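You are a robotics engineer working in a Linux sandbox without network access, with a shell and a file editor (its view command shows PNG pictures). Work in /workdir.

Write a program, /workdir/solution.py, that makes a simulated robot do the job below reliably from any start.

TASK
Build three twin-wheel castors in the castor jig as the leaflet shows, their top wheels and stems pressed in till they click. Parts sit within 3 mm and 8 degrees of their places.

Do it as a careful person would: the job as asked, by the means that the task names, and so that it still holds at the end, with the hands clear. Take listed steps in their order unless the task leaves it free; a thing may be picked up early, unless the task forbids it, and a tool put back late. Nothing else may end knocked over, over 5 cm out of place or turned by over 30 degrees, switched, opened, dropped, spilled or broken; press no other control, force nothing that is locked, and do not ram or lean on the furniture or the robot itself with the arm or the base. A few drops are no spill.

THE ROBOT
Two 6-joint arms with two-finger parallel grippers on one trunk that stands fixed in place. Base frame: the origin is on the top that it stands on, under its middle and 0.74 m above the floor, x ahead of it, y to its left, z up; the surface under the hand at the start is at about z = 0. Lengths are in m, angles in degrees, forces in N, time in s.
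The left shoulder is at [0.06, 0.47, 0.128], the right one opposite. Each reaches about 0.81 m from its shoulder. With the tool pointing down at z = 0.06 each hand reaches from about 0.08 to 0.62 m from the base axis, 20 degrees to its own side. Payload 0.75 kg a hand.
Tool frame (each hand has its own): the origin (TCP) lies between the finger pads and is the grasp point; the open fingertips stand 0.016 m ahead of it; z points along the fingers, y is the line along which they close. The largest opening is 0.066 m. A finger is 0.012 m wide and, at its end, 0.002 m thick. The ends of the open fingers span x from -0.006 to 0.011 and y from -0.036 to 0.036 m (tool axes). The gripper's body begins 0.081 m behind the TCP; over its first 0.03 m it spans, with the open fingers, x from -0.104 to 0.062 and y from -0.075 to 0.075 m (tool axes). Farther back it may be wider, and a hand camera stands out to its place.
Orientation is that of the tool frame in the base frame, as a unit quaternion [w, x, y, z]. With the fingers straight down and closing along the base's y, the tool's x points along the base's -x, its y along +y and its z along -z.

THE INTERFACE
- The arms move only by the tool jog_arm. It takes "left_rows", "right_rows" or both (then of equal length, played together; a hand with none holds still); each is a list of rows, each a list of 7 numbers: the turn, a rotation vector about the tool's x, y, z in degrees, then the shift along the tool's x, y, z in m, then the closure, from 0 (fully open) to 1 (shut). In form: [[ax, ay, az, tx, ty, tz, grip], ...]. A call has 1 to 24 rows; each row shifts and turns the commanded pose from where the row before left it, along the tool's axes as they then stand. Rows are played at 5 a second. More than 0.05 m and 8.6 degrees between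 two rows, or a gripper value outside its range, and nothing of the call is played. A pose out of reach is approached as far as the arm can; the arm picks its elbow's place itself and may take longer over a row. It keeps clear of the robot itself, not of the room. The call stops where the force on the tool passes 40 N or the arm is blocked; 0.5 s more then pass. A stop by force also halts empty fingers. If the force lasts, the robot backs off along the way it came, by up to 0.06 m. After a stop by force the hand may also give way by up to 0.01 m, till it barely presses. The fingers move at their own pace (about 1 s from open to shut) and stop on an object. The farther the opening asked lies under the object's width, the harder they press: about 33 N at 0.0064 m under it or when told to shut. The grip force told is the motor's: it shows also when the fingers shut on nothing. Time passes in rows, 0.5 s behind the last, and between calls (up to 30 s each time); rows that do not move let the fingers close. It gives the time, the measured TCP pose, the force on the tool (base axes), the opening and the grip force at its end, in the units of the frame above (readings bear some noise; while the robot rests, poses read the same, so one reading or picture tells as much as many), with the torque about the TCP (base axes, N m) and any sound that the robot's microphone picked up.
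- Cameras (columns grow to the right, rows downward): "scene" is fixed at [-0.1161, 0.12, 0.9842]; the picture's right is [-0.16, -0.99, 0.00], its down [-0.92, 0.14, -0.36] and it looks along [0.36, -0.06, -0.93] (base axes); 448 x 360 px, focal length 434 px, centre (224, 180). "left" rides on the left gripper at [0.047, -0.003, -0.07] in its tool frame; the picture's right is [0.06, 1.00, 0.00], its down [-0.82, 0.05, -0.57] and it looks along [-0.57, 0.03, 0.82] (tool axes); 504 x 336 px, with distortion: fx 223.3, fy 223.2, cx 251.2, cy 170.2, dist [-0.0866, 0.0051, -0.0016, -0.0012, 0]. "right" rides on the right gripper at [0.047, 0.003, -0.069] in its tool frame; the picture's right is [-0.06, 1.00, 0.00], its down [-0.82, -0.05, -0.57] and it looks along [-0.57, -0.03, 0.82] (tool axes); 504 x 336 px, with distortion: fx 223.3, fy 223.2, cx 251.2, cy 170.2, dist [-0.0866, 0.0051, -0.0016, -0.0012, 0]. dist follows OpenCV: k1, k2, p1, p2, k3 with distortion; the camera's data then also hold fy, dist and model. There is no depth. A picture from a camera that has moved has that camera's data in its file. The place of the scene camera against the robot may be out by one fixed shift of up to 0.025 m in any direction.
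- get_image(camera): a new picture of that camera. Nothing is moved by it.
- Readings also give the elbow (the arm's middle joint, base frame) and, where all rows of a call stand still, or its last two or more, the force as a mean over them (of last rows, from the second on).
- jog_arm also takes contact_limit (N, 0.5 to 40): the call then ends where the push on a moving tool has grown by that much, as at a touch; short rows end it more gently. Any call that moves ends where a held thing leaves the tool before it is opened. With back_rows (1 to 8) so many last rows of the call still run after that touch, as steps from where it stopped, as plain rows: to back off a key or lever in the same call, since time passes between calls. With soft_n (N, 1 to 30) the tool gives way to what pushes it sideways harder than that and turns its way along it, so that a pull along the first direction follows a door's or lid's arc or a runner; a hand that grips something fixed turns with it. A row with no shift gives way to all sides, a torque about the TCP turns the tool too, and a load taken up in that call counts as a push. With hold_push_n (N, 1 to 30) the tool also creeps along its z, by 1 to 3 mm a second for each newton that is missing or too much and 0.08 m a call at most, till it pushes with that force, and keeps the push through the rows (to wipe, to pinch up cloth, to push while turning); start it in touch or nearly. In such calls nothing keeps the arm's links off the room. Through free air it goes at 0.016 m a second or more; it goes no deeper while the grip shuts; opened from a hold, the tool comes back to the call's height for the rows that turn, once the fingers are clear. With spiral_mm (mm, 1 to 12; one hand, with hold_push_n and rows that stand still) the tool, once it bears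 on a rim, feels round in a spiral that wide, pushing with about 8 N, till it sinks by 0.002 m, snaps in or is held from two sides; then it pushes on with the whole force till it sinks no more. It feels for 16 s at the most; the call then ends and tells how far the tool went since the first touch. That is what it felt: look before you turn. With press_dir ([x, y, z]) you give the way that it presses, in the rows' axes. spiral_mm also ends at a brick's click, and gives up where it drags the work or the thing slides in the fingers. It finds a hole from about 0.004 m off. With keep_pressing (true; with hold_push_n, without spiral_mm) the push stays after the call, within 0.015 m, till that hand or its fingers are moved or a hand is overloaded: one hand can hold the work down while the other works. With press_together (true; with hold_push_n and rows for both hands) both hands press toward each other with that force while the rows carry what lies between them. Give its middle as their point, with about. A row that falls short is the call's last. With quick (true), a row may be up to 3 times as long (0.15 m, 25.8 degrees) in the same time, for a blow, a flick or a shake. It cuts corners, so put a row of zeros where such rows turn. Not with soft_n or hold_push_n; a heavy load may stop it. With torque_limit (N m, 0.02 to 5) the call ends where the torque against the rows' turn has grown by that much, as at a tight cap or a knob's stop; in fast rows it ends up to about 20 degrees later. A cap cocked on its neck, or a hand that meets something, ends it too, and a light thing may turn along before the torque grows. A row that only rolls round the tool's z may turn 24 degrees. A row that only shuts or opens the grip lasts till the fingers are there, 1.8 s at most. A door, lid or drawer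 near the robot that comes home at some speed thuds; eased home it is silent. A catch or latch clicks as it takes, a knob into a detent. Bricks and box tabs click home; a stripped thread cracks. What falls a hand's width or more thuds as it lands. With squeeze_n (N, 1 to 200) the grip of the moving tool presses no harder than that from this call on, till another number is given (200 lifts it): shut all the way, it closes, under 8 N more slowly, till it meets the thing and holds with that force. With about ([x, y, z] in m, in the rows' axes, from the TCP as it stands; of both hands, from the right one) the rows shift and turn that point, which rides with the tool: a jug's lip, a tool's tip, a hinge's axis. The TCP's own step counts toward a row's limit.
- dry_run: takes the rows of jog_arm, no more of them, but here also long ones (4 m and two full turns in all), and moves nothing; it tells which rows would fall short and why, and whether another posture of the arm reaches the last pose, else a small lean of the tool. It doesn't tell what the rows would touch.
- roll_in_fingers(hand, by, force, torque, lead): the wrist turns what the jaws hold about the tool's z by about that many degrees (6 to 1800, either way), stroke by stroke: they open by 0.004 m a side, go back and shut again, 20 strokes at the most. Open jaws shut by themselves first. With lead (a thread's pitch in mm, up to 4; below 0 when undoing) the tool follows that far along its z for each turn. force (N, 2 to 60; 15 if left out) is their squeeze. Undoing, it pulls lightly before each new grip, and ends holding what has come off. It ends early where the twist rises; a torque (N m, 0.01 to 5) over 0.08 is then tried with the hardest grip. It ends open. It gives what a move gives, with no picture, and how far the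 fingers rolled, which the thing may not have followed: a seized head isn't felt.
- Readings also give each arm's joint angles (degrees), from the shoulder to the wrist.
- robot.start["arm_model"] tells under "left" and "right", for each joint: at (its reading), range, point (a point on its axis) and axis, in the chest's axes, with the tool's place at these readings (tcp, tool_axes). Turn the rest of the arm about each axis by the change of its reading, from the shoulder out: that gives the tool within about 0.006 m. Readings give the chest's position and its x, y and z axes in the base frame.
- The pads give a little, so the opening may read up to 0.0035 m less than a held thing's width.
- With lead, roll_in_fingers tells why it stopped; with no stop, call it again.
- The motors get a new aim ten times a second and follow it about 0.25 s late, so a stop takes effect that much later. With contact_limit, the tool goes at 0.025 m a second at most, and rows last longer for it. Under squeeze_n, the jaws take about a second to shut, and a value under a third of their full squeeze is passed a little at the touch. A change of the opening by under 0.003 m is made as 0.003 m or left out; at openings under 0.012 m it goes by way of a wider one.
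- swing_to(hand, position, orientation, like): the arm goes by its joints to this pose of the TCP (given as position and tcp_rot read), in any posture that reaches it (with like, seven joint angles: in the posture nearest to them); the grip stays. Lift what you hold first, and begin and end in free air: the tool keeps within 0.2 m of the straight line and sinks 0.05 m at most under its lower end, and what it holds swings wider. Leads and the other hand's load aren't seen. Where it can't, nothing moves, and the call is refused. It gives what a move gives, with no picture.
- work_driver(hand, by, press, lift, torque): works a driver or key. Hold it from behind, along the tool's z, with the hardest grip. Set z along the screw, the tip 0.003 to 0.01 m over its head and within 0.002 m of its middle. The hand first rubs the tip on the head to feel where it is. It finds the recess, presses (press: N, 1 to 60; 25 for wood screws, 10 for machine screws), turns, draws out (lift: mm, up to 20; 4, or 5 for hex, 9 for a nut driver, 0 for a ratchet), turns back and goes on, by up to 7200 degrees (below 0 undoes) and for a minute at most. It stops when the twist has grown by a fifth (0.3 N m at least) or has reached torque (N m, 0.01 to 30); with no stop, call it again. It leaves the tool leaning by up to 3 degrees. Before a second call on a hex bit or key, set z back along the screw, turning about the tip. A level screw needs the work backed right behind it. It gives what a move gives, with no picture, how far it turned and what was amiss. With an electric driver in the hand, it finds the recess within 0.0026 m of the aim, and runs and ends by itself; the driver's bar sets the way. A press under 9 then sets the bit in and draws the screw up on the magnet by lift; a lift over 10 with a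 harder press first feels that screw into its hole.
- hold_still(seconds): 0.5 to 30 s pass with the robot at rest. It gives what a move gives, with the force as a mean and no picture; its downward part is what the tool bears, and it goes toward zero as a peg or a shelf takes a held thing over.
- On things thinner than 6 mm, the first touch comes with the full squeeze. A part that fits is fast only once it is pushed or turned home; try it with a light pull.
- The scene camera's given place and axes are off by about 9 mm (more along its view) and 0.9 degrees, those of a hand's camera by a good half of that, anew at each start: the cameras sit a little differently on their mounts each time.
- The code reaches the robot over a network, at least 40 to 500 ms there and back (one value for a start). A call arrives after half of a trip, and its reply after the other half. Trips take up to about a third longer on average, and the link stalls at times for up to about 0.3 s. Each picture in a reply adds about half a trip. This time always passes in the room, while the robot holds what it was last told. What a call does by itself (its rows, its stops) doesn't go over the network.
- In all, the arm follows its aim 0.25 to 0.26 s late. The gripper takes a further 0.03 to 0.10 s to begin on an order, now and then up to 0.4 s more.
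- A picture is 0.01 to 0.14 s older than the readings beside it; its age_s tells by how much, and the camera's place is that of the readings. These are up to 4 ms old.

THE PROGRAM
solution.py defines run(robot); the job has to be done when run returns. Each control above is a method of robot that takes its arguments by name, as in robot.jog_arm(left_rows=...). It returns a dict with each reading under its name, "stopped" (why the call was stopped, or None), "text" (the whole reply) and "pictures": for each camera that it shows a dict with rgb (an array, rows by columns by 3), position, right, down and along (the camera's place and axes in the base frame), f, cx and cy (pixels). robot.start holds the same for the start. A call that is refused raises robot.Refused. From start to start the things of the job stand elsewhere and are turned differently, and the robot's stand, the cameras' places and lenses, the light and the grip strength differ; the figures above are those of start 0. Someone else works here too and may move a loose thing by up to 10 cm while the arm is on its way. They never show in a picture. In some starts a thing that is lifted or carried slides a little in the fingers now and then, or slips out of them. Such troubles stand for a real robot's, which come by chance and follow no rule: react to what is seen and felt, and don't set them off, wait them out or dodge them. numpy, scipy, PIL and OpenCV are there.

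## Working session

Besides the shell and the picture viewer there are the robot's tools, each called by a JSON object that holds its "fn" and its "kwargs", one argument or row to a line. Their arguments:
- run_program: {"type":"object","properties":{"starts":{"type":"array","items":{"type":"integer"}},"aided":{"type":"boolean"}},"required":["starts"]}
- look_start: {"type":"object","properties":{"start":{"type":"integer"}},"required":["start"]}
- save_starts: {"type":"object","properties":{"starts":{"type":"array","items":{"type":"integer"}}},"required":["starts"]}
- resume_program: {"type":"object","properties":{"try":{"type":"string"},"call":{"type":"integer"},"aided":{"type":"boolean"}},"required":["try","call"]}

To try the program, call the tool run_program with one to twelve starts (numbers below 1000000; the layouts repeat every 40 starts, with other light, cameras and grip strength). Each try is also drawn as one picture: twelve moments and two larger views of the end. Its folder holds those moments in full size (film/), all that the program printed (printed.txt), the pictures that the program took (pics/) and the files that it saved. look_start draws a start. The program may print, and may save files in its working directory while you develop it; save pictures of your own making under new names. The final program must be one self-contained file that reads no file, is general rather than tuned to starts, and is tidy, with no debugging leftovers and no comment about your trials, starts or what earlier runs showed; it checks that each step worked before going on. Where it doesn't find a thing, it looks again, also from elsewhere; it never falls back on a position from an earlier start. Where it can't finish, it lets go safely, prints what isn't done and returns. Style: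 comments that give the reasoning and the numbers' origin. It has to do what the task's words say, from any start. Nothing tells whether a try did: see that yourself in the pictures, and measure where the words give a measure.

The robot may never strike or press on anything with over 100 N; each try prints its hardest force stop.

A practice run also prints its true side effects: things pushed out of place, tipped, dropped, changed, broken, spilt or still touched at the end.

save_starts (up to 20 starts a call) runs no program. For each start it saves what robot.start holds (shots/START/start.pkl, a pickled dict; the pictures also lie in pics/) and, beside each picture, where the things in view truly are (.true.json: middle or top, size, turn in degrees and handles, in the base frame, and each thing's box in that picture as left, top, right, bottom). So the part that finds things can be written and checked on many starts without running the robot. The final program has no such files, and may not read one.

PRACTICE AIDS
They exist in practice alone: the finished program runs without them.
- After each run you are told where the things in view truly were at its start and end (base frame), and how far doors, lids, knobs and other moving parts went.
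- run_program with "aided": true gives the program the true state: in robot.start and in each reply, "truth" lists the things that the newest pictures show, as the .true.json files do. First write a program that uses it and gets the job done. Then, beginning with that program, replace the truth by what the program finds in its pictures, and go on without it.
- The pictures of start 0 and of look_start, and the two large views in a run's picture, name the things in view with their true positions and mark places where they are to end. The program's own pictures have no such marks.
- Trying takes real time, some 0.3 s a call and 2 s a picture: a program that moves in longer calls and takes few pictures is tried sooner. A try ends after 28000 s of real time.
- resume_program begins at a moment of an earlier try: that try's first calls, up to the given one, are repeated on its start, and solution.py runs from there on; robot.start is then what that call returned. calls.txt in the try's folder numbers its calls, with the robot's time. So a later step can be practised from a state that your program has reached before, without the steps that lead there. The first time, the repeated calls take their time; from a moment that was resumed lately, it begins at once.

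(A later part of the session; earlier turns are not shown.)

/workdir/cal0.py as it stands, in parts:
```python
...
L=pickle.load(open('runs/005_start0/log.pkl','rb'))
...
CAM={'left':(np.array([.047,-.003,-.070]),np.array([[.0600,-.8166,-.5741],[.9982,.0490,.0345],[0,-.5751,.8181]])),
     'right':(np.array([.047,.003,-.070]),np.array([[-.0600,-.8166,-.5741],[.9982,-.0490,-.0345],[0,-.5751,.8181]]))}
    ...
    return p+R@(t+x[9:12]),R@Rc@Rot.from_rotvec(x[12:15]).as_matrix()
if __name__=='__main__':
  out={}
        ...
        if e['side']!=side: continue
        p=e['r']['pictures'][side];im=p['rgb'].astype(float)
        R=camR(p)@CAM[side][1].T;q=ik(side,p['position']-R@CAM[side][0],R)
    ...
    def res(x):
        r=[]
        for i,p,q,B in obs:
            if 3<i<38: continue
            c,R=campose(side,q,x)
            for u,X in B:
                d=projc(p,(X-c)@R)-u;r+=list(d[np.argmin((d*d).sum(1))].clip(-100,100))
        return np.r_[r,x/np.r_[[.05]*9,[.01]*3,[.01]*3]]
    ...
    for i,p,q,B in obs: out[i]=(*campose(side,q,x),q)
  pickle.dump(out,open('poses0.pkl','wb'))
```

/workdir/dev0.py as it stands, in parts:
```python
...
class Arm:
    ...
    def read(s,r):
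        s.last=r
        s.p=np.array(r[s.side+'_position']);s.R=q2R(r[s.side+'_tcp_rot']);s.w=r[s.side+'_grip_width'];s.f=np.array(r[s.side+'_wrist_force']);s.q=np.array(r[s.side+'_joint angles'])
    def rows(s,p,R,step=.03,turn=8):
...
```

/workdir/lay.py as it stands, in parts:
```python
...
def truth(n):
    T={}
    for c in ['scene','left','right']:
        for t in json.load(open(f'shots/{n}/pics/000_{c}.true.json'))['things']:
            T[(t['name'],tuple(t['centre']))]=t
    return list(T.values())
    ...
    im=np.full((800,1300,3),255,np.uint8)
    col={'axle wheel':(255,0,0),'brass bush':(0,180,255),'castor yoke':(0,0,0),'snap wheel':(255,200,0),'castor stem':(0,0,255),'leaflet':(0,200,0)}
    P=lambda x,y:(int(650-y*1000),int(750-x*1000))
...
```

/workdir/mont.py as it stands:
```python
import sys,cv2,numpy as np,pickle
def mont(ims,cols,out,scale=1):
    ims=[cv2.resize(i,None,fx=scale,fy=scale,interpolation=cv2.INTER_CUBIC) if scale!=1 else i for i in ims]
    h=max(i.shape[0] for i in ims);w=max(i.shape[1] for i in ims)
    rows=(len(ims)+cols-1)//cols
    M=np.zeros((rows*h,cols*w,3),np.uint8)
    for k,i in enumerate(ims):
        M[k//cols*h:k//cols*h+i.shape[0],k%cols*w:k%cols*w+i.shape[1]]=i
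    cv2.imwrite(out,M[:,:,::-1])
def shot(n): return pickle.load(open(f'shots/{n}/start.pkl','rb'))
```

View /workdir/v/a.png

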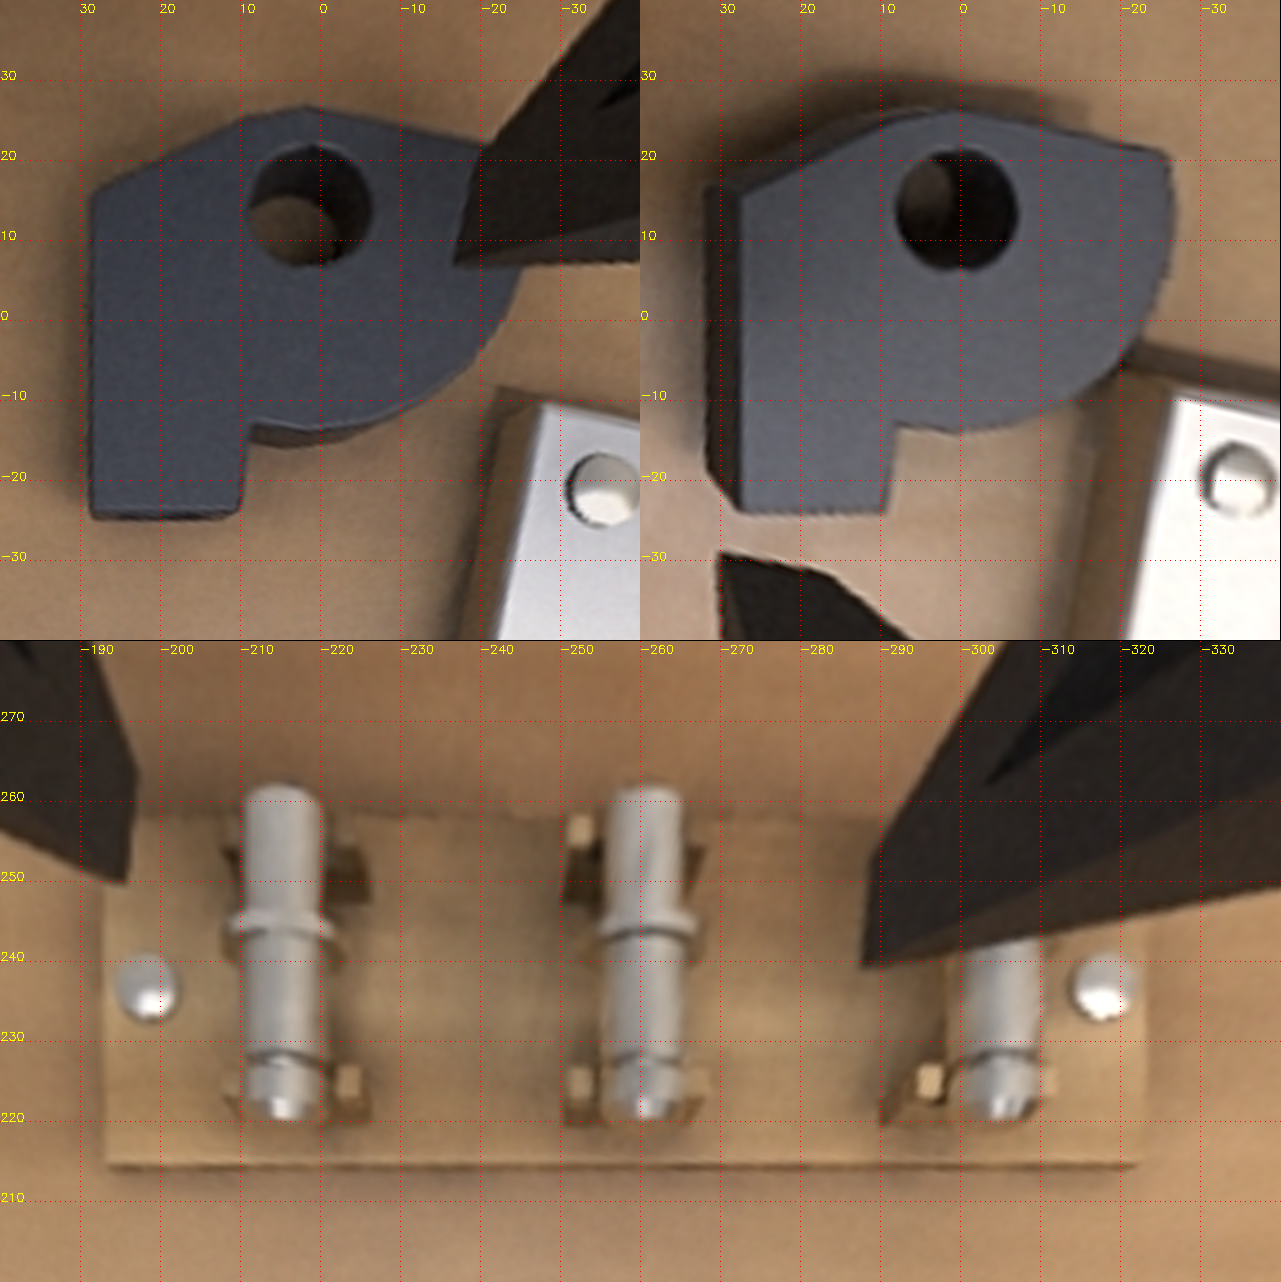

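View /workdir/v/b.png

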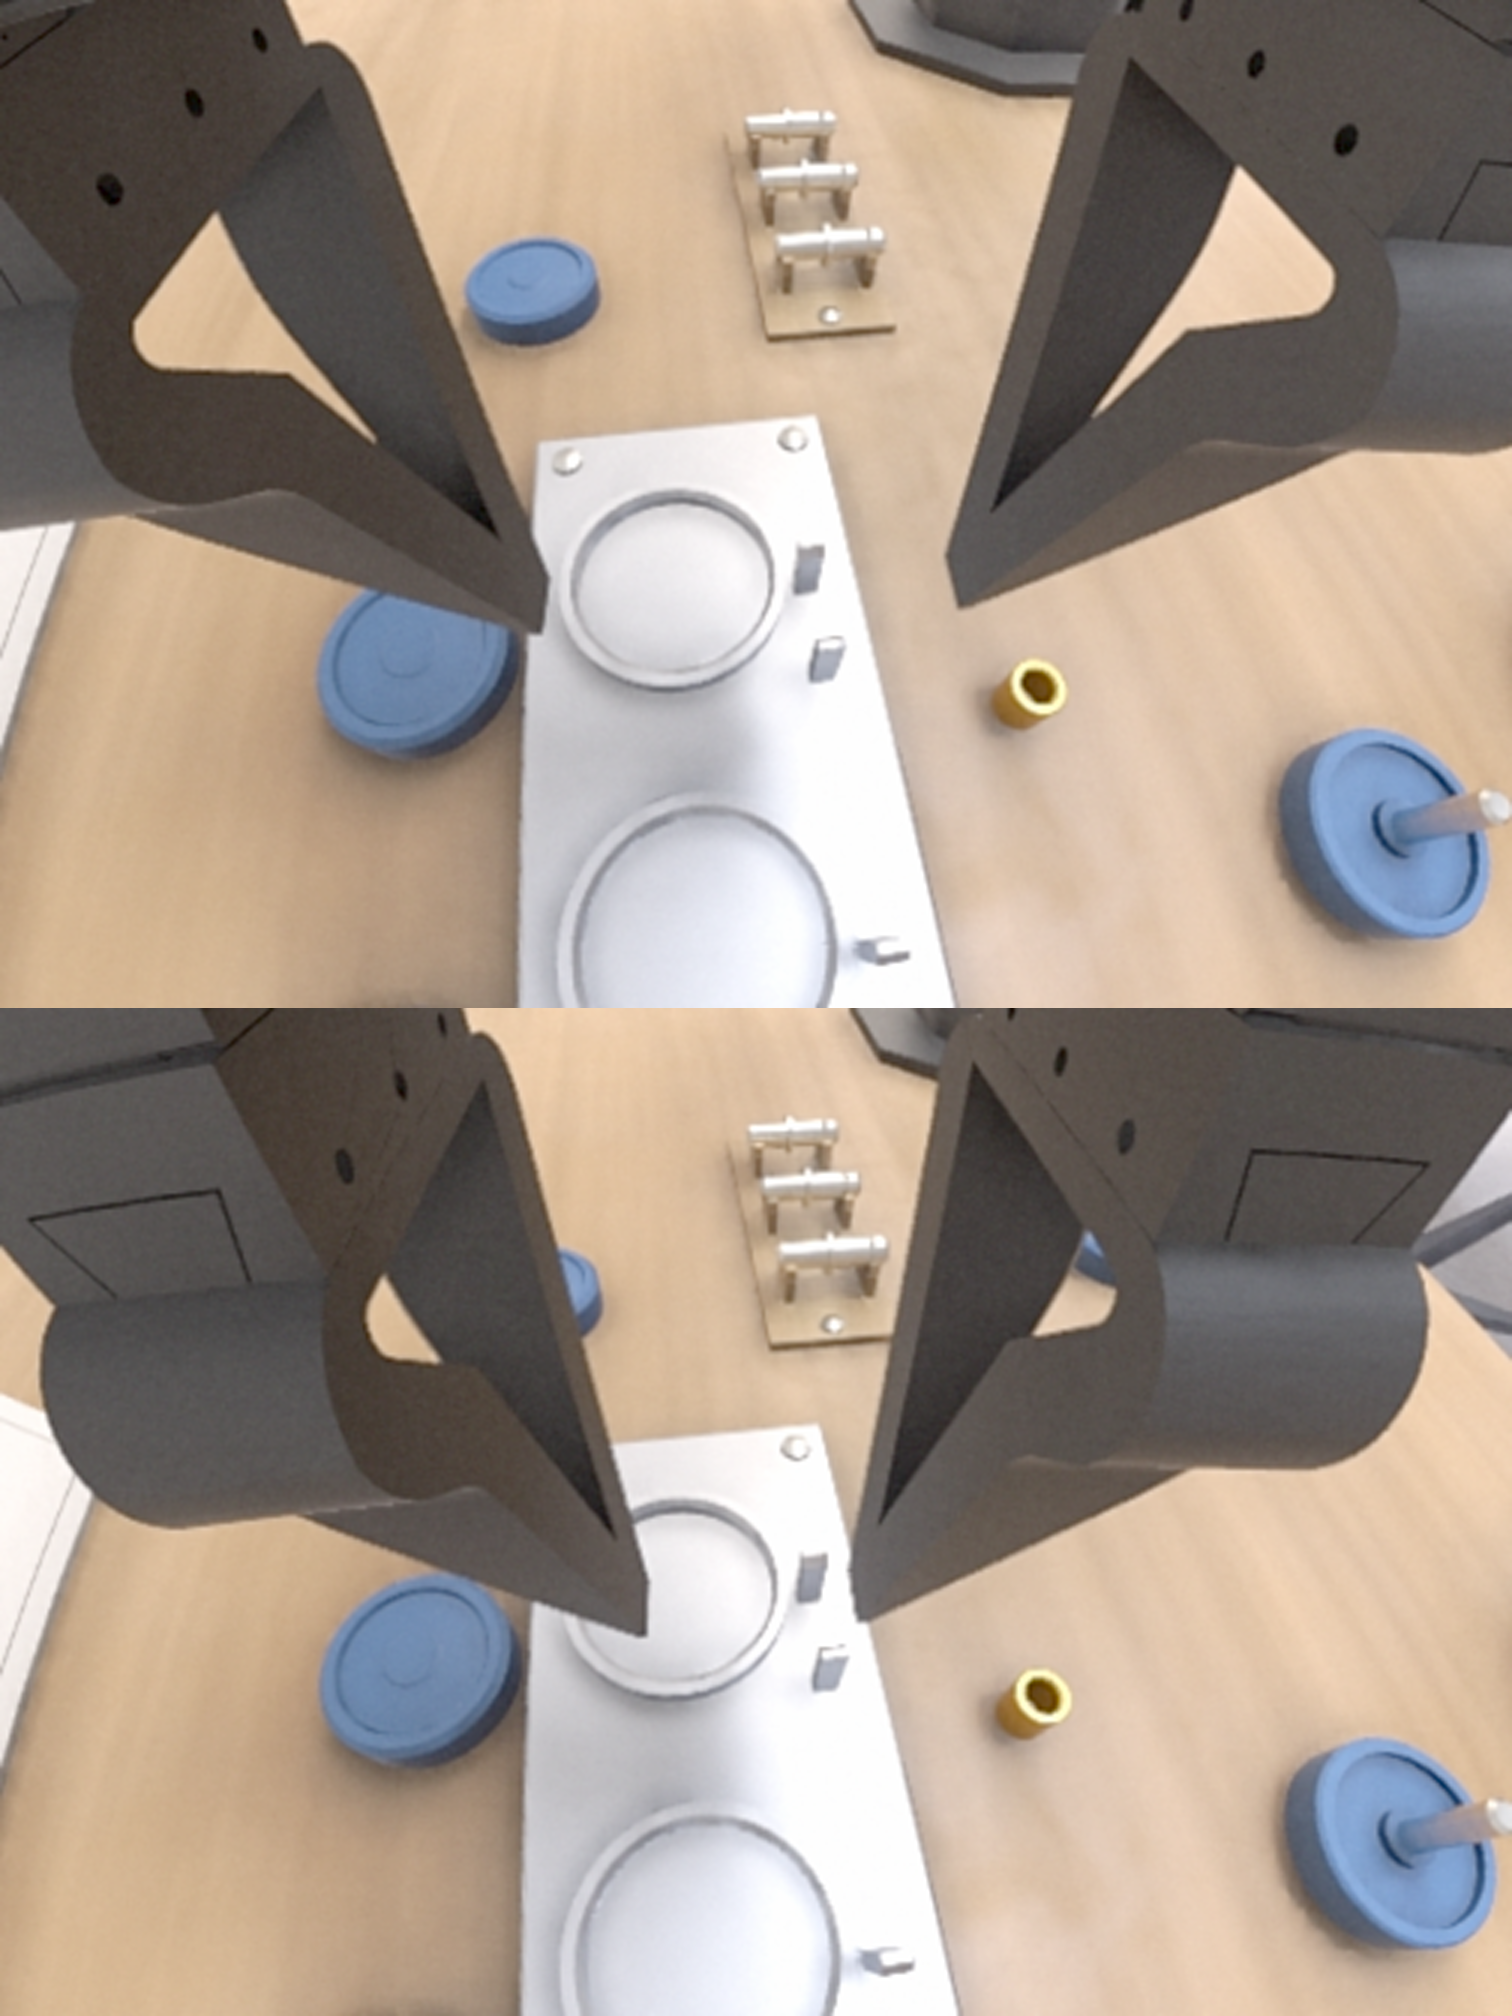

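```bash
mkdir -p /workdir/src && cd /workdir && cat > src/a_geometry.py <<'E'
import itertools

import cv2
import numpy as np
from scipy.ndimage import gaussian_filter1d
from scipy.spatial import ConvexHull
from scipy.spatial.transform import Rotation

MM = 0.001
DEG = np.pi / 180
X, Y, Z = np.eye(3)


# ---------------------------------------------------------------------------------------------
# Poses are 4 x 4 matrices. A small change of a pose is (shift, rotation vector) in its own axes.
# ---------------------------------------------------------------------------------------------

def turn(vector):
    return cv2.Rodrigues(np.asarray(vector, float))[0]


def turn_vector(rotation):
    return Rotation.from_matrix(rotation).as_rotvec()


def pose(position=(0, 0, 0), rotation=np.eye(3)):
    matrix = np.eye(4)
    matrix[:3, :3], matrix[:3, 3] = rotation, position
    return matrix


def inverse(frame):
    return pose(-frame[:3, 3] @ frame[:3, :3], frame[:3, :3].T)


def apply(frame, points):
    return np.asarray(points) @ frame[:3, :3].T + frame[:3, 3]


def shifted(frame, shift):
    """The pose moved along the base's axes."""
    return pose(frame[:3, 3] + shift, frame[:3, :3])


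def changed(frame, change):
    return frame @ pose(change[:3], turn(change[3:]))


def change_between(first, second):
    step = inverse(first) @ second
    return np.r_[step[:3, 3], turn_vector(step[:3, :3])]


def unit(vectors):
    return vectors / (np.linalg.norm(vectors, axis=-1, keepdims=True) + 1e-12)


def heading(vector):
    return np.arctan2(vector[1], vector[0])


def wrapped(angle):
    return (angle + np.pi) % (2 * np.pi) - np.pi


def turn_onto(first, second):
    """The shortest rotation that takes one unit vector to another."""
    axis = np.cross(first, second)
    return turn(unit(axis) * np.arctan2(np.linalg.norm(axis), first @ second))
E
cat > src/b_shapes.py <<'E'


# ---------------------------------------------------------------------------------------------
# Shapes: the edges by which a thing is measured in a picture, and the solids by which it hides.
# ---------------------------------------------------------------------------------------------

# Each kind of edge is looked for in a mix of red, green and blue that is near zero on the
# material, lit or shaded, and rises on all that may lie behind it. EITHER may rise or fall.
BLUE, BRASS, DARK, PLATE, BRIGHT, EITHER = range(6)
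COLOUR_MIX = np.array([[1, 0, -.5], [-.25, 0, 1], [.33, .33, .33], [1, 0, -1], [0, -.2, -.6], [.33, .33, .33]],
                      np.float32)


class Shape:
    """Built from sizes in mm, kept in m."""

    def __init__(self):
        # A row of `edges`: point, tangent, the normals of the two faces that meet there,
        # the kind as an outline, the kind as a crease (-1: not used), the length it stands for.
        self.edges = np.zeros((0, 15))
        self.tubes = []
        self.solids = []
        self.corners = []

    def _add(self, points, tangents, face_a, face_b, outline, crease, length):
        columns = np.broadcast_arrays(points * MM, tangents, face_a, face_b, [outline, crease, length * MM])
        self.edges = np.vstack([self.edges, np.hstack(columns)])

    def line(self, start, end, face_a, face_b, count, outline=-1, crease=-1):
        start, end = np.array(start, float), np.array(end, float)
        along = (np.arange(count)[:, None] + .75) / (count + .5)
        self._add(start + along * (end - start), unit(end - start), face_a, face_b, outline, crease,
                  np.linalg.norm(end - start) / count)

    def circle(self, radius, z, slopes, count, outline=-1, crease=-1, centre=(0, 0)):
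        """`slopes`: where the two faces look, in degrees (0 outward, 90 up, 180 inward)."""
        out = self.spokes(count)
        faces = [out * np.cos(slope * DEG) + Z * np.sin(slope * DEG) for slope in slopes]
        self._add(out * radius + [*centre, z], np.cross(Z, out), *faces, outline, crease, 2 * np.pi * radius / count)

    def tube(self, radius, bottom, top, count, outline):
        """The side of a cylinder round the z axis; its outline depends on where it is seen from."""
        self.tubes.append((radius * MM, np.linspace(bottom, top, count) * MM, outline))

    def solid(self, corners):
        corners = np.array(corners, float) * MM
        self.corners.append(corners)
        self.solids.append(np.unique(ConvexHull(corners).equations.round(7), axis=0))

    def prism(self, polygon, bottom, top):
        self.solid([(x, y, z) for x, y in polygon for z in (bottom, top)])

    def cylinder(self, radius, bottom, top):
        self.prism(self.spokes(20)[:, :2] * radius, bottom, top)

    @staticmethod
    def spokes(count):
        angles = np.arange(count) * 2 * np.pi / count
        return np.stack([np.cos(angles), np.sin(angles), 0 * angles], 1)

    def edges_seen_from(self, eye):
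        """Points, tangents, outward directions, kinds (-1: not to be seen) and lengths."""
        points, tangents, face_a, face_b, rest = np.split(self.edges, 5, axis=1)
        sight = unit(eye - points)
        sees_a, sees_b = (sight * face_a).sum(1) > 0, (sight * face_b).sum(1) > 0
        kinds = np.where(sees_a & sees_b, rest[:, 1], np.where(sees_a | sees_b, rest[:, 0], -1))
        outward = np.where((sees_a & sees_b)[:, None], face_b - face_a, face_a + face_b)
        rows = [np.c_[points, tangents, outward, kinds, rest[:, 2]]]
        for radius, heights, kind in self.tubes:
            spread = np.arccos(min(1, radius / (np.hypot(*eye[:2]) + 1e-9)))
            for angle in heading(eye) + np.array([-spread, spread]):
                out = np.array([np.cos(angle), np.sin(angle), 0])
                rows.append([[*(out * radius + Z * z), *Z, *out, kind if spread > .3 else -1, heights[1] - heights[0]]
                             for z in heights])
        rows = np.vstack(rows)
        return rows[:, :3], rows[:, 3:6], rows[:, 6:9], rows[:, 9].astype(int), rows[:, 10]

    def hides(self, eye, points, margin):
        """Which lines of sight pass through a solid that is `margin` larger on all sides."""
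        hidden = np.zeros(len(points), bool)
        for faces in self.solids:
            at_eye = faces[:, :3] @ eye + faces[:, 3] - margin
            slope = (points - eye) @ faces[:, :3].T + 1e-12
            crossing = -at_eye / slope
            enters = np.where(slope < 0, crossing, 0).max(1)
            leaves = np.where(slope > 0, crossing, 1).min(1)
            hidden |= np.maximum(enters, 0) < np.minimum(leaves, 1)
        return hidden
E
cat > shapes_dev.py <<'E'
D=dict(wr=25,wch=1,wcb=1,awh=12,swh=15,pr=4,ph=42,pc=1,wrec=21,srec=21,
 br=7,bh=16.6,bi=4.6,
 yh=16,yr=27.7,yhole=7.6,y0x=-38,y0y=27,y1x=-38,y1y=9,y2x=-26.6,y2y=7.5,y3x=7,y3y=-26.5,y4x=12.5,y4y=1,y5x=11,y5y=8.5,y6x=2,y6y=27,
 jx0=-50,jx1=40,jy0=-139,jy1=140,jh=12,jp=85,ro=29.5,ri=26.5,rib=25.6,rh=17,px0=-38,px1=-32,pya=5,pyb=8,pyc=28,pyd=31,pz=36,
 sr=5,sr2=5.5,sc=8,sc0=1,sc1=3,sl=21,sch=1.2,
 fa=5,fb=-5,fay=0.3,fby=0,fcx=-5,fcy=0,fdx=12,fdy=15)
def wheel(d,h,axle):
    s=Shape();r=d['wr'];c=d['wch'];b=d['wcb']
    s.circle(r-b,0,(-90,-45),60,BLUE);s.circle(r,b,(-45,0),60,BLUE);s.circle(r,h-c,(0,45),60,BLUE);s.circle(r-c,h,(45,90),60,BLUE)
    s.circle(d['wrec' if axle else 'srec'],h,(90,180),40,EITHER,EITHER)
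    s.tube(r,2.5,h-2.5,4,BLUE);s.cylinder(r-c,0,h)
    if axle:
        s.cylinder(d['pr'],0,d['ph']-d['pc']);s.tube(d['pr'],28,39,5,EITHER)
        s.circle(d['pr'],d['ph']-d['pc'],(0,45),14,EITHER);s.circle(d['pr']-d['pc'],d['ph'],(45,90),14,EITHER)
    return s
def bush(d):
    s=Shape();r=d['br'];h=d['bh']
    s.circle(r,0,(-90,0),28,BRASS);s.circle(r,h,(0,90),28,BRASS);s.circle(d['bi'],h,(90,180),20,EITHER,EITHER);s.tube(r,2,h-2,8,BRASS);s.cylinder(r,0,h);return s
def yoke(d):
    s=Shape();h=d['yh'];v=[(d['y%dx'%k],d['y%dy'%k]) for k in range(7)]
    arc=[(d['yr']*np.cos(a*DEG),d['yr']*np.sin(a*DEG)) for a in range(180,271,15)]
    poly=v[:3]+arc+v[3:];cnt=[8,5]+[3]*8+[12,3,9,16]
    for a,b,n in zip(poly,poly[1:]+poly[:1],cnt):
        side=unit(np.array([b[1]-a[1],a[0]-b[0],0]))
        s.line((*a,h),(*b,h),Z,side,n,DARK);s.line((*a,0),(*b,0),-Z,side,n,DARK)
    for k in(0,1,10,13):
        a,b,c=[np.array([*poly[(k+j)%14],0]) for j in(-1,0,1)]
        s.line(b,b+Z*h,unit(np.cross(b-a,Z)),unit(np.cross(c-b,Z)),6,DARK)
    s.circle(d['yhole'],h,(90,180),24,EITHER,EITHER)
    s.prism(poly[2:],0,h);s.prism(poly[:3]+poly[-1:],0,h);return s
def jig(d):
    s=Shape();h=d['jh'];poly=[(d['jx0'],d['jy0']),(d['jx1'],d['jy0']),(d['jx1'],d['jy1']),(d['jx0'],d['jy1'])]
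    for a,b,n in zip(poly,poly[1:]+poly[:1],[30,80,30,80]):
        s.line((*a,h),(*b,h),Z,unit(np.array([b[1]-a[1],a[0]-b[0],0])),n,PLATE,PLATE)
        s.line((*a,0),(*b,0),-Z,unit(np.array([b[1]-a[1],a[0]-b[0],0])),n//2,EITHER)
    s.prism(poly,0,h)
    for y in(-d['jp'],0,d['jp']):
        s.circle(d['ro'],d['rh'],(90,0),40,EITHER,EITHER,(0,y));s.circle(d['ri'],d['rh'],(90,180),40,EITHER,EITHER,(0,y))
        s.circle(d['ro'],h,(-90,0),40,EITHER,-1,(0,y));s.circle(d['rib'],h,(-90,180),40,EITHER,-1,(0,y))
        for a,b in((d['pya'],d['pyb']),(d['pyc'],d['pyd'])):
            P=[(d['px0'],y+a),(d['px1'],y+a),(d['px1'],y+b),(d['px0'],y+b)];N=[-Y,X,Y,-X]
            s.prism(P,h,d['pz']-3)
            for k in range(4):
                s.line((*P[k],h+2),(*P[k],d['pz']-5),N[k-1],N[k],6,EITHER)
            k=0 if a==d['pya'] else 2
            s.line((*P[k],d['pz']),(*P[k+1],d['pz']),Z,N[k],3,EITHER,EITHER)
    return s
def stem(d):
    s=Shape();l=d['sl']
    s.tube(d['sr'],d['sc1']+2,l-2,8,BRIGHT);s.tube(d['sr2'],-l+7,d['sc0']-2,8,BRIGHT)
    s.cylinder(d['sr'],-l+d['sch'],l-d['sch']);s.cylinder(d['sc'],d['sc0'],d['sc1'])
    s.circle(d['sc'],d['sc0'],(0,-90),24,BRIGHT,BRIGHT);s.circle(d['sc'],d['sc1'],(0,90),24,BRIGHT,BRIGHT)
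    for g,r in((1,d['sr']),(-1,d['sr2'])):
        s.circle(r,g*(l-d['sch']),(0,g*45),18,BRIGHT);s.circle(r-d['sch'],g*l,(g*45,g*90),18,BRIGHT,BRIGHT)
    return s
def finger(d,g):
    s=Shape();m=np.array([1,g,1])
    A=m*[d['fa'],d['fay'],16];B=m*[d['fb'],d['fby'],16];C=m*[d['fcx'],d['fcy'],-30];E=m*[d['fdx'],d['fdy'],-10];A0=m*[d['fa'],d['fby'],16]
    n=-Y*g
    s.line(B,C,n,-X,30,DARK);s.line(A0,B,n,Z,6,DARK);s.line(A,E,X,unit(m*[0,.8,.6]),20,DARK,DARK)
    s.solid([A,B,A0+[0,0,-.1],B+(C-B)*1.6,A+(E-A)*2.6,m*[16,0,-55],m*[-5,30,-55]])
    s.solid([m*[x,y,z] for x in(0,22) for y in(14,36) for z in(-27,-55)])
    return s
def build(d): return {'axle wheel':wheel(d,d['awh'],1),'snap wheel':wheel(d,d['swh'],0),'brass bush':bush(d),'castor yoke':yoke(d),'jig':jig(d),'castor stem':stem(d),'f+':finger(d,1),'f-':finger(d,-1)}
E
cat > src/d_view.py <<'E'


# ---------------------------------------------------------------------------------------------
# Pictures
# ---------------------------------------------------------------------------------------------

class View:
    """A picture with its lens. Points are given in the camera's frame (right, down, along)."""

    def __init__(self, picture):
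        self.rgb = np.asarray(picture["rgb"], np.float32)
        self.size = np.array(self.rgb.shape[1::-1])
        self.focal = np.array([picture["f"], picture.get("fy", picture["f"])])
        self.centre = np.array([picture["cx"], picture["cy"]])
        self.distortion = np.array(picture.get("dist", np.zeros(5)), float)
        axes = np.array([picture["right"], picture["down"], picture["along"]], float).T
        self.told_pose = pose(picture["position"], Rotation.from_matrix(axes).as_matrix())

    def pixels(self, points):
        k1, k2, p1, p2, k3 = self.distortion
        flat = points[..., :2] / np.maximum(points[..., 2:], 1e-4)
        x, y = flat[..., 0], flat[..., 1]
        r2 = np.minimum(x * x + y * y, 4)  # beyond the picture's corners the polynomial means nothing
        radial = 1 + r2 * (k1 + r2 * (k2 + r2 * k3))
        skew = np.stack([2 * p1 * x * y + p2 * (r2 + 2 * x * x), p1 * (r2 + 2 * y * y) + 2 * p2 * x * y], -1)
        return (flat * radial[..., None] + skew * (r2 < 4)[..., None]) * self.focal + self.centre

    def rays(self, pixels):
        rays = np.concatenate([(pixels - self.centre) / self.focal, np.ones_like(pixels[..., :1])], -1)
        for _ in range(12):
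            rays[..., :2] += (pixels - self.pixels(rays)) / self.focal
        return rays

    def contains(self, pixels, margin):
        return ((pixels > margin) & (pixels < self.size - 1 - margin)).all(-1)

    def colours(self, pixels):
        pixels = pixels.astype(np.float32)
        return cv2.remap(self.rgb, pixels[..., 0], pixels[..., 1], cv2.INTER_LINEAR, borderMode=cv2.BORDER_REPLICATE)

    def find_edges(self, pixels, normals, kinds, reach):
        """How far along each normal the nearest strong edge of its kind lies (px), and its strength."""
        steps = np.arange(-reach - 2.5, reach + 2.6, .5)
        across = pixels[:, None] + steps[:, None] * normals[:, None]
        along = normals[:, None, ::-1] * [1, -1]
        profiles = sum(self.colours(across + side * along) for side in (-1, 0, 1)) / 3
        slope = gaussian_filter1d((profiles * COLOUR_MIX[kinds, None]).sum(2), 1.3, axis=1, order=1) * 2
        slope[kinds == EITHER] = abs(slope[kinds == EITHER])
        before, here, after, steps = slope[:, 4:-6], slope[:, 5:-5], slope[:, 6:-4], steps[5:-5]
        score = here * (here >= before) * (here > after) * np.exp(-.7 * (steps / reach) ** 2)
        best = np.arange(len(pixels)), score.argmax(1)
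        bend = np.minimum(before[best] - 2 * here[best] + after[best], -1e-6)
        offset = steps[best[1]] + np.clip(.25 * (before[best] - after[best]) / bend, -.5, .5)
        return offset, np.where(score[best] > 0, here[best], 0)
E
cat > ba.py <<'E'
import pickle,sys
exec(''.join(open(f).read() for f in['src/a_geometry.py','src/b_shapes.py','src/d_view.py','shapes_dev.py']))
from lay import truth
from mont import mont
from cal0 import CAM,L
np.set_printoptions(precision=3,suppress=True,linewidth=170)
def initial():
    P=pickle.load(open('poses0.pkl','rb'))
    obj=[['jig',pose([.305,.0015,0])]]
    for t in truth(0):
        n=t['name'];c=np.array(t['centre'])
        if n=='castor yoke': R=turn(Z*(t['yaw']+90)*DEG);obj.append([n,pose(c*[1,1,0]+R@[.013,0,0],R)])
        elif n=='castor stem': obj.append([n,pose(c,turn(Y*90*DEG))])
        elif n!='leaflet': obj.append([n,pose(c*[1,1,0])])
    mount={s:pose(CAM[s][0]+o,Rotation.from_matrix(CAM[s][1]).as_matrix()) for s,o in(('left',[0,0,0]),('right',[.004,0,-.010]))}
    return dict(D),obj,[pose(P[i][0],Rotation.from_matrix(P[i][1]).as_matrix()) for i in range(len(L))],mount
V=[View(e['r']['pictures'][e['cam']]) for e in L]
def measure(i,S,obj,cam,mount,reach,fine):
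    v=V[i];sd=L[i]['side'];w=L[i]['last'][sd+'_grip_width']
    items=[(n,inverse(cam)@T) for n,T in obj]+[('f+',inverse(mount[sd])@pose(Y*w/2)),('f-',inverse(mount[sd])@pose(-Y*w/2))]
    out=[]
    for k,(n,T) in enumerate(items):
        if n[0]=='f' and (w<.01 or i<34): continue
        eye=inverse(T)[:3,3]
        P,Tn,O,K,Ln=S[n].edges_seen_from(eye);Pc=apply(T,P);uv=v.pixels(Pc)
        ok=(K>=0)&v.contains(uv,4)&(Pc[:,2]>.01)
        if not fine: ok&=K!=EITHER
        idx=np.flatnonzero(ok)
        for k2,(n2,T2) in enumerate(items):
            if len(idx)==0 or n[0]=='f': break
            I=inverse(T2);idx=idx[~S[n2].hides(I[:3,3],apply(I,Pc[idx]),-.0002 if k2==k else .0012)]
        if len(idx)<4: continue
        Pc=Pc[idx];uv=uv[idx];J=np.stack([(v.pixels(Pc+e*1e-6)-uv)/1e-6 for e in np.eye(3)],-1)
        t=np.einsum('nij,nj->ni',J,Tn[idx]@T[:3,:3].T);o=np.einsum('nij,nj->ni',J,O[idx]@T[:3,:3].T)
        nn=unit(t[:,::-1]*[1,-1]);nn*=np.sign((nn*o).sum(1))[:,None]
        off,st=v.find_edges(uv,nn,K[idx],reach if not(n[0]=='f' and reach>3) else 12)
        wt=np.minimum(1,np.linalg.norm(t,axis=1)*Ln[idx]/4)*st**2/(st**2+8**2)*np.where(K[idx]>=BRIGHT,.3,1)
        out.append(dict(k=k,n=n,T=T,idx=idx,Pc=Pc,P=P[idx],uv=uv,nn=nn,g=np.einsum('ni,nij->nj',nn,J),off=off,wt=wt,eye=eye,K=K[idx]))
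    return out
def step(d,obj,cams,mount,reach,fine,free):
    S=build(d);names=[k for k in d if free and k not in('wr',)]
    S2=[build({**d,k:d[k]+.01}) for k in names]
    nd=len(names);no=nd+6*len(obj);nm=no+12;N=nm+6*len(cams);H=np.zeros((N,N));b=np.zeros(N);res={}
    for i,cam in enumerate(cams):
        for m in measure(i,S,obj,cam,mount,reach,fine):
            g=m['g'];gl=g@m['T'][:3,:3];Jc=-np.c_[g,np.cross(m['Pc'],g)]
            Jd=np.array([((s[m['n']].edges_seen_from(m['eye'])[0][m['idx']]-m['P'])*gl).sum(1)/.01 if not(np.array_equal(s[m['n']].edges,S[m['n']].edges)) else 0*m['off'] for s in S2]).reshape(nd,len(g)).T
            if m['n'][0]=='f': J=np.c_[Jd,Jc];ix=np.r_[:nd,no+6*(L[i]['side']=='right')+np.arange(6)]
            else: J=np.c_[Jd,gl,np.cross(m['P'],gl),Jc];ix=np.r_[:nd,nd+6*m['k']+np.arange(6),nm+6*i+np.arange(6)]
            w=m['wt']/(1+(m['off']/(reach/4))**2)/.3**2*(.1 if i<38 else 1)
            H[np.ix_(ix,ix)]+=J.T@(J*w[:,None]);b[ix]+=J.T@(w*m['off'])
            res.setdefault(m['n'],[]).extend(m['off'][m['wt']>.1])
    pr=np.r_[[1/.5**2]*nd,np.concatenate([1/np.array([1e-3,1e-3,1e-3,1e-2,1e-6,1e-6] if n=='castor stem' else [1e-3,1e-3,1e-8,1e-7,1e-7,.02 if n=='castor yoke' else 1e-7])**2*(1 if free else 1e4) for n,T in obj]),np.tile([1e4]*3+[1e4]*3,2+len(cams))]
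    x=np.linalg.solve(H+np.diag(pr),b)
    for k,n in enumerate(names): d[n]+=x[k]
    for k,o in enumerate(obj): o[1]=changed(o[1],x[nd+6*k:][:6])
    for k,s in enumerate(('left','right')): mount[s]=changed(mount[s],x[no+6*k:][:6])
    for i in range(len(cams)): cams[i]=changed(cams[i],x[nm+6*i:][:6])
    print(reach,{k:round(float(np.median(np.abs(v))),2) for k,v in res.items()},flush=True)
def draw(i,st,sc=3):
    d,obj,cams,mount=st;im=cv2.resize(V[i].rgb.astype(np.uint8),None,fx=sc,fy=sc,interpolation=cv2.INTER_CUBIC)
    for m in measure(i,build(d),obj,cams[i],mount,2,True):
        for u,o in zip(m['uv'],m['off']): cv2.circle(im,tuple(((u+.5)*sc*16-8).astype(int)),20,(0,255,0) if abs(o)<.6 else(255,0,0),-1,cv2.LINE_AA,4)
    return np.rot90(im,2).copy()
if __name__=='__main__':
    st=initial()
    for r,f,fr in[(14,0,0),(10,0,0),(8,0,0),(6,0,0),(5,0,1),(4,0,1),(3,1,1),(3,1,1),(2,1,1),(2,1,1),(2,1,1),(1.5,1,1),(1.5,1,1)]: step(*st,r,f,fr)
    pickle.dump(st,open('ba.pkl','wb'))
    print({k:round(float(v),2) for k,v in st[0].items()})
    for n,T in st[1]: print(n,T[:3,3]*1e3,round(heading(T[:3,1])/DEG-90,1))
    for s,T in st[3].items(): print(s,T[:3,3]*1e3,turn_vector(CAM[s][1].T@T[:3,:3])/DEG)
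    mont([draw(i,st,2) for i in(40,42,51,65)],2,'v/a.png')
E
time python3 ba.py
```

```text
14 {'jig': 0.76, 'castor yoke': 1.05, 'axle wheel': 0.99, 'brass bush': 1.03, 'snap wheel': 1.3, 'f+': 3.12, 'f-': 2.95, 'castor stem': 3.66}
10 {'jig': 0.45, 'castor yoke': 0.43, 'axle wheel': 0.58, 'brass bush': 0.58, 'snap wheel': 0.5, 'f+': 0.58, 'f-': 0.54, 'castor stem': 2.11}
8 {'jig': 0.42, 'castor yoke': 0.38, 'axle wheel': 0.51, 'brass bush': 0.6, 'snap wheel': 0.41, 'f+': 0.62, 'f-': 0.57, 'castor stem': 1.76}
6 {'jig': 0.39, 'castor yoke': 0.35, 'axle wheel': 0.51, 'brass bush': 0.57, 'snap wheel': 0.39, 'f+': 0.63, 'f-': 0.55, 'castor stem': 1.41}
5 {'jig': 0.36, 'castor yoke': 0.33, 'axle wheel': 0.51, 'brass bush': 0.55, 'snap wheel': 0.36, 'f+': 0.61, 'f-': 0.51, 'castor stem': 1.21}
4 {'jig': 0.17, 'castor yoke': 0.12, 'axle wheel': 0.17, 'brass bush': 0.25, 'snap wheel': 0.12, 'f+': 0.23, 'f-': 0.18, 'castor stem': 0.59}
3 {'jig': 0.65, 'castor yoke': 0.12, 'axle wheel': 0.19, 'brass bush': 0.28, 'snap wheel': 0.19, 'f+': 0.07, 'f-': 0.07, 'castor stem': 0.46}
3 {'jig': 0.53, 'castor yoke': 0.11, 'axle wheel': 0.16, 'brass bush': 0.26, 'snap wheel': 0.19, 'f+': 0.06, 'f-': 0.07, 'castor stem': 0.42}
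2 {'jig': 0.42, 'castor yoke': 0.11, 'axle wheel': 0.15, 'brass bush': 0.25, 'snap wheel': 0.19, 'f+': 0.06, 'f-': 0.06, 'castor stem': 0.37}
2 {'jig': 0.37, 'castor yoke': 0.1, 'axle wheel': 0.14, 'brass bush': 0.25, 'snap wheel': 0.19, 'f+': 0.05, 'f-': 0.06, 'castor stem': 0.35}
2 {'jig': 0.32, 'castor yoke': 0.1, 'axle wheel': 0.14, 'brass bush': 0.25, 'snap wheel': 0.19, 'f+': 0.05, 'f-': 0.06, 'castor stem': 0.35}
1.5 {'jig': 0.26, 'castor yoke': 0.1, 'axle wheel': 0.13, 'brass bush': 0.24, 'snap wheel': 0.18, 'f+': 0.05, 'f-': 0.06, 'castor stem': 0.31}
1.5 {'jig': 0.21, 'castor yoke': 0.1, 'axle wheel': 0.13, 'brass bush': 0.24, 'snap wheel': 0.18, 'f+': 0.05, 'f-': 0.06, 'castor stem': 0.29}
{'wr': 25.0, 'wch': 0.83, 'wcb': 0.89, 'awh': 14.26, 'swh': 13.63, 'pr': 3.93, 'ph': 41.39, 'pc': 1.15, 'wrec': 21.11, 'srec': 21.48, 'br': 6.89, 'bh': 15.18, 'bi': 4.48, 'yh': 15.35, 'yr': 28.02, 'yhole': 7.52, 'y0x': -38.01, 'y0y': 27.49, 'y1x': -38.05, 'y1y': 8.86, 'y2x': -27.06, 'y2y': 7.32, 'y3x': 7.19, 'y3y': -26.94, 'y4x': 12.97, 'y4y': -0.14, 'y5x': 11.38, 'y5y': 8.14, 'y6x': 1.83, 'y6y': 27.56, 'jx0': -50.2, 'jx1': 39.94, 'jy0': -140.71, 'jy1': 140.81, 'jh': 11.0, 'jp': 85.62, 'ro': 30.07, 'ri': 27.37, 'rib': 25.94, 'rh': 17.25, 'px0': -38.19, 'px1': -31.73, 'pya': 5.41, 'pyb': 7.62, 'pyc': 28.84, 'pyd': 31.99, 'pz': 34.97, 'sr': 4.71, 'sr2': 5.15, 'sc': 7.93, 'sc0': 0.43, 'sc1': 2.49, 'sl': 20.37, 'sch': 2.06, 'fa': 9.12, 'fb': -0.84, 'fay': 2.01, 'fby': 0.05, 'fcx': -16.31, 'fcy': 4.65, 'fdx': 15.07, 'fdy': 12.96}
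jig [305.428  -0.185   0.   ] -0.0
axle wheel [134.249   6.573   0.   ] 0.0
brass bush [217.358 -43.3    -0.   ] 0.0
castor yoke [361.921 175.332   0.   ] 12.0
axle wheel [373.517  30.796   0.   ] 0.0
brass bush [139.129  88.964  -0.   ] 0.0
castor yoke [412.523 260.531  -0.   ] -34.9
axle wheel [244.655 324.519   0.   ] 0.0
brass bush [216.195 267.811  -0.   ] 0.0
castor yoke [364.635 423.915  -0.   ] -20.8
snap wheel [375.028 -74.123  -0.   ] 0.0
castor stem [ 237.404 -216.25    20.906] 0.4
snap wheel [ 101.559 -231.959   -0.   ] 0.0
castor stem [ 237.416 -262.293   21.129] 0.0
snap wheel [ 351.605 -220.613   -0.   ] 0.0
castor stem [ 237.32  -307.343   21.145] -0.4
left [ 49.946  -3.177 -71.247] [-0.676  0.28   0.199]
right [ 55.548   2.082 -80.579] [-1.249 -0.043  0.342]
real	1m10.397s
user	1m35.953s
sys	0m0.609s
```

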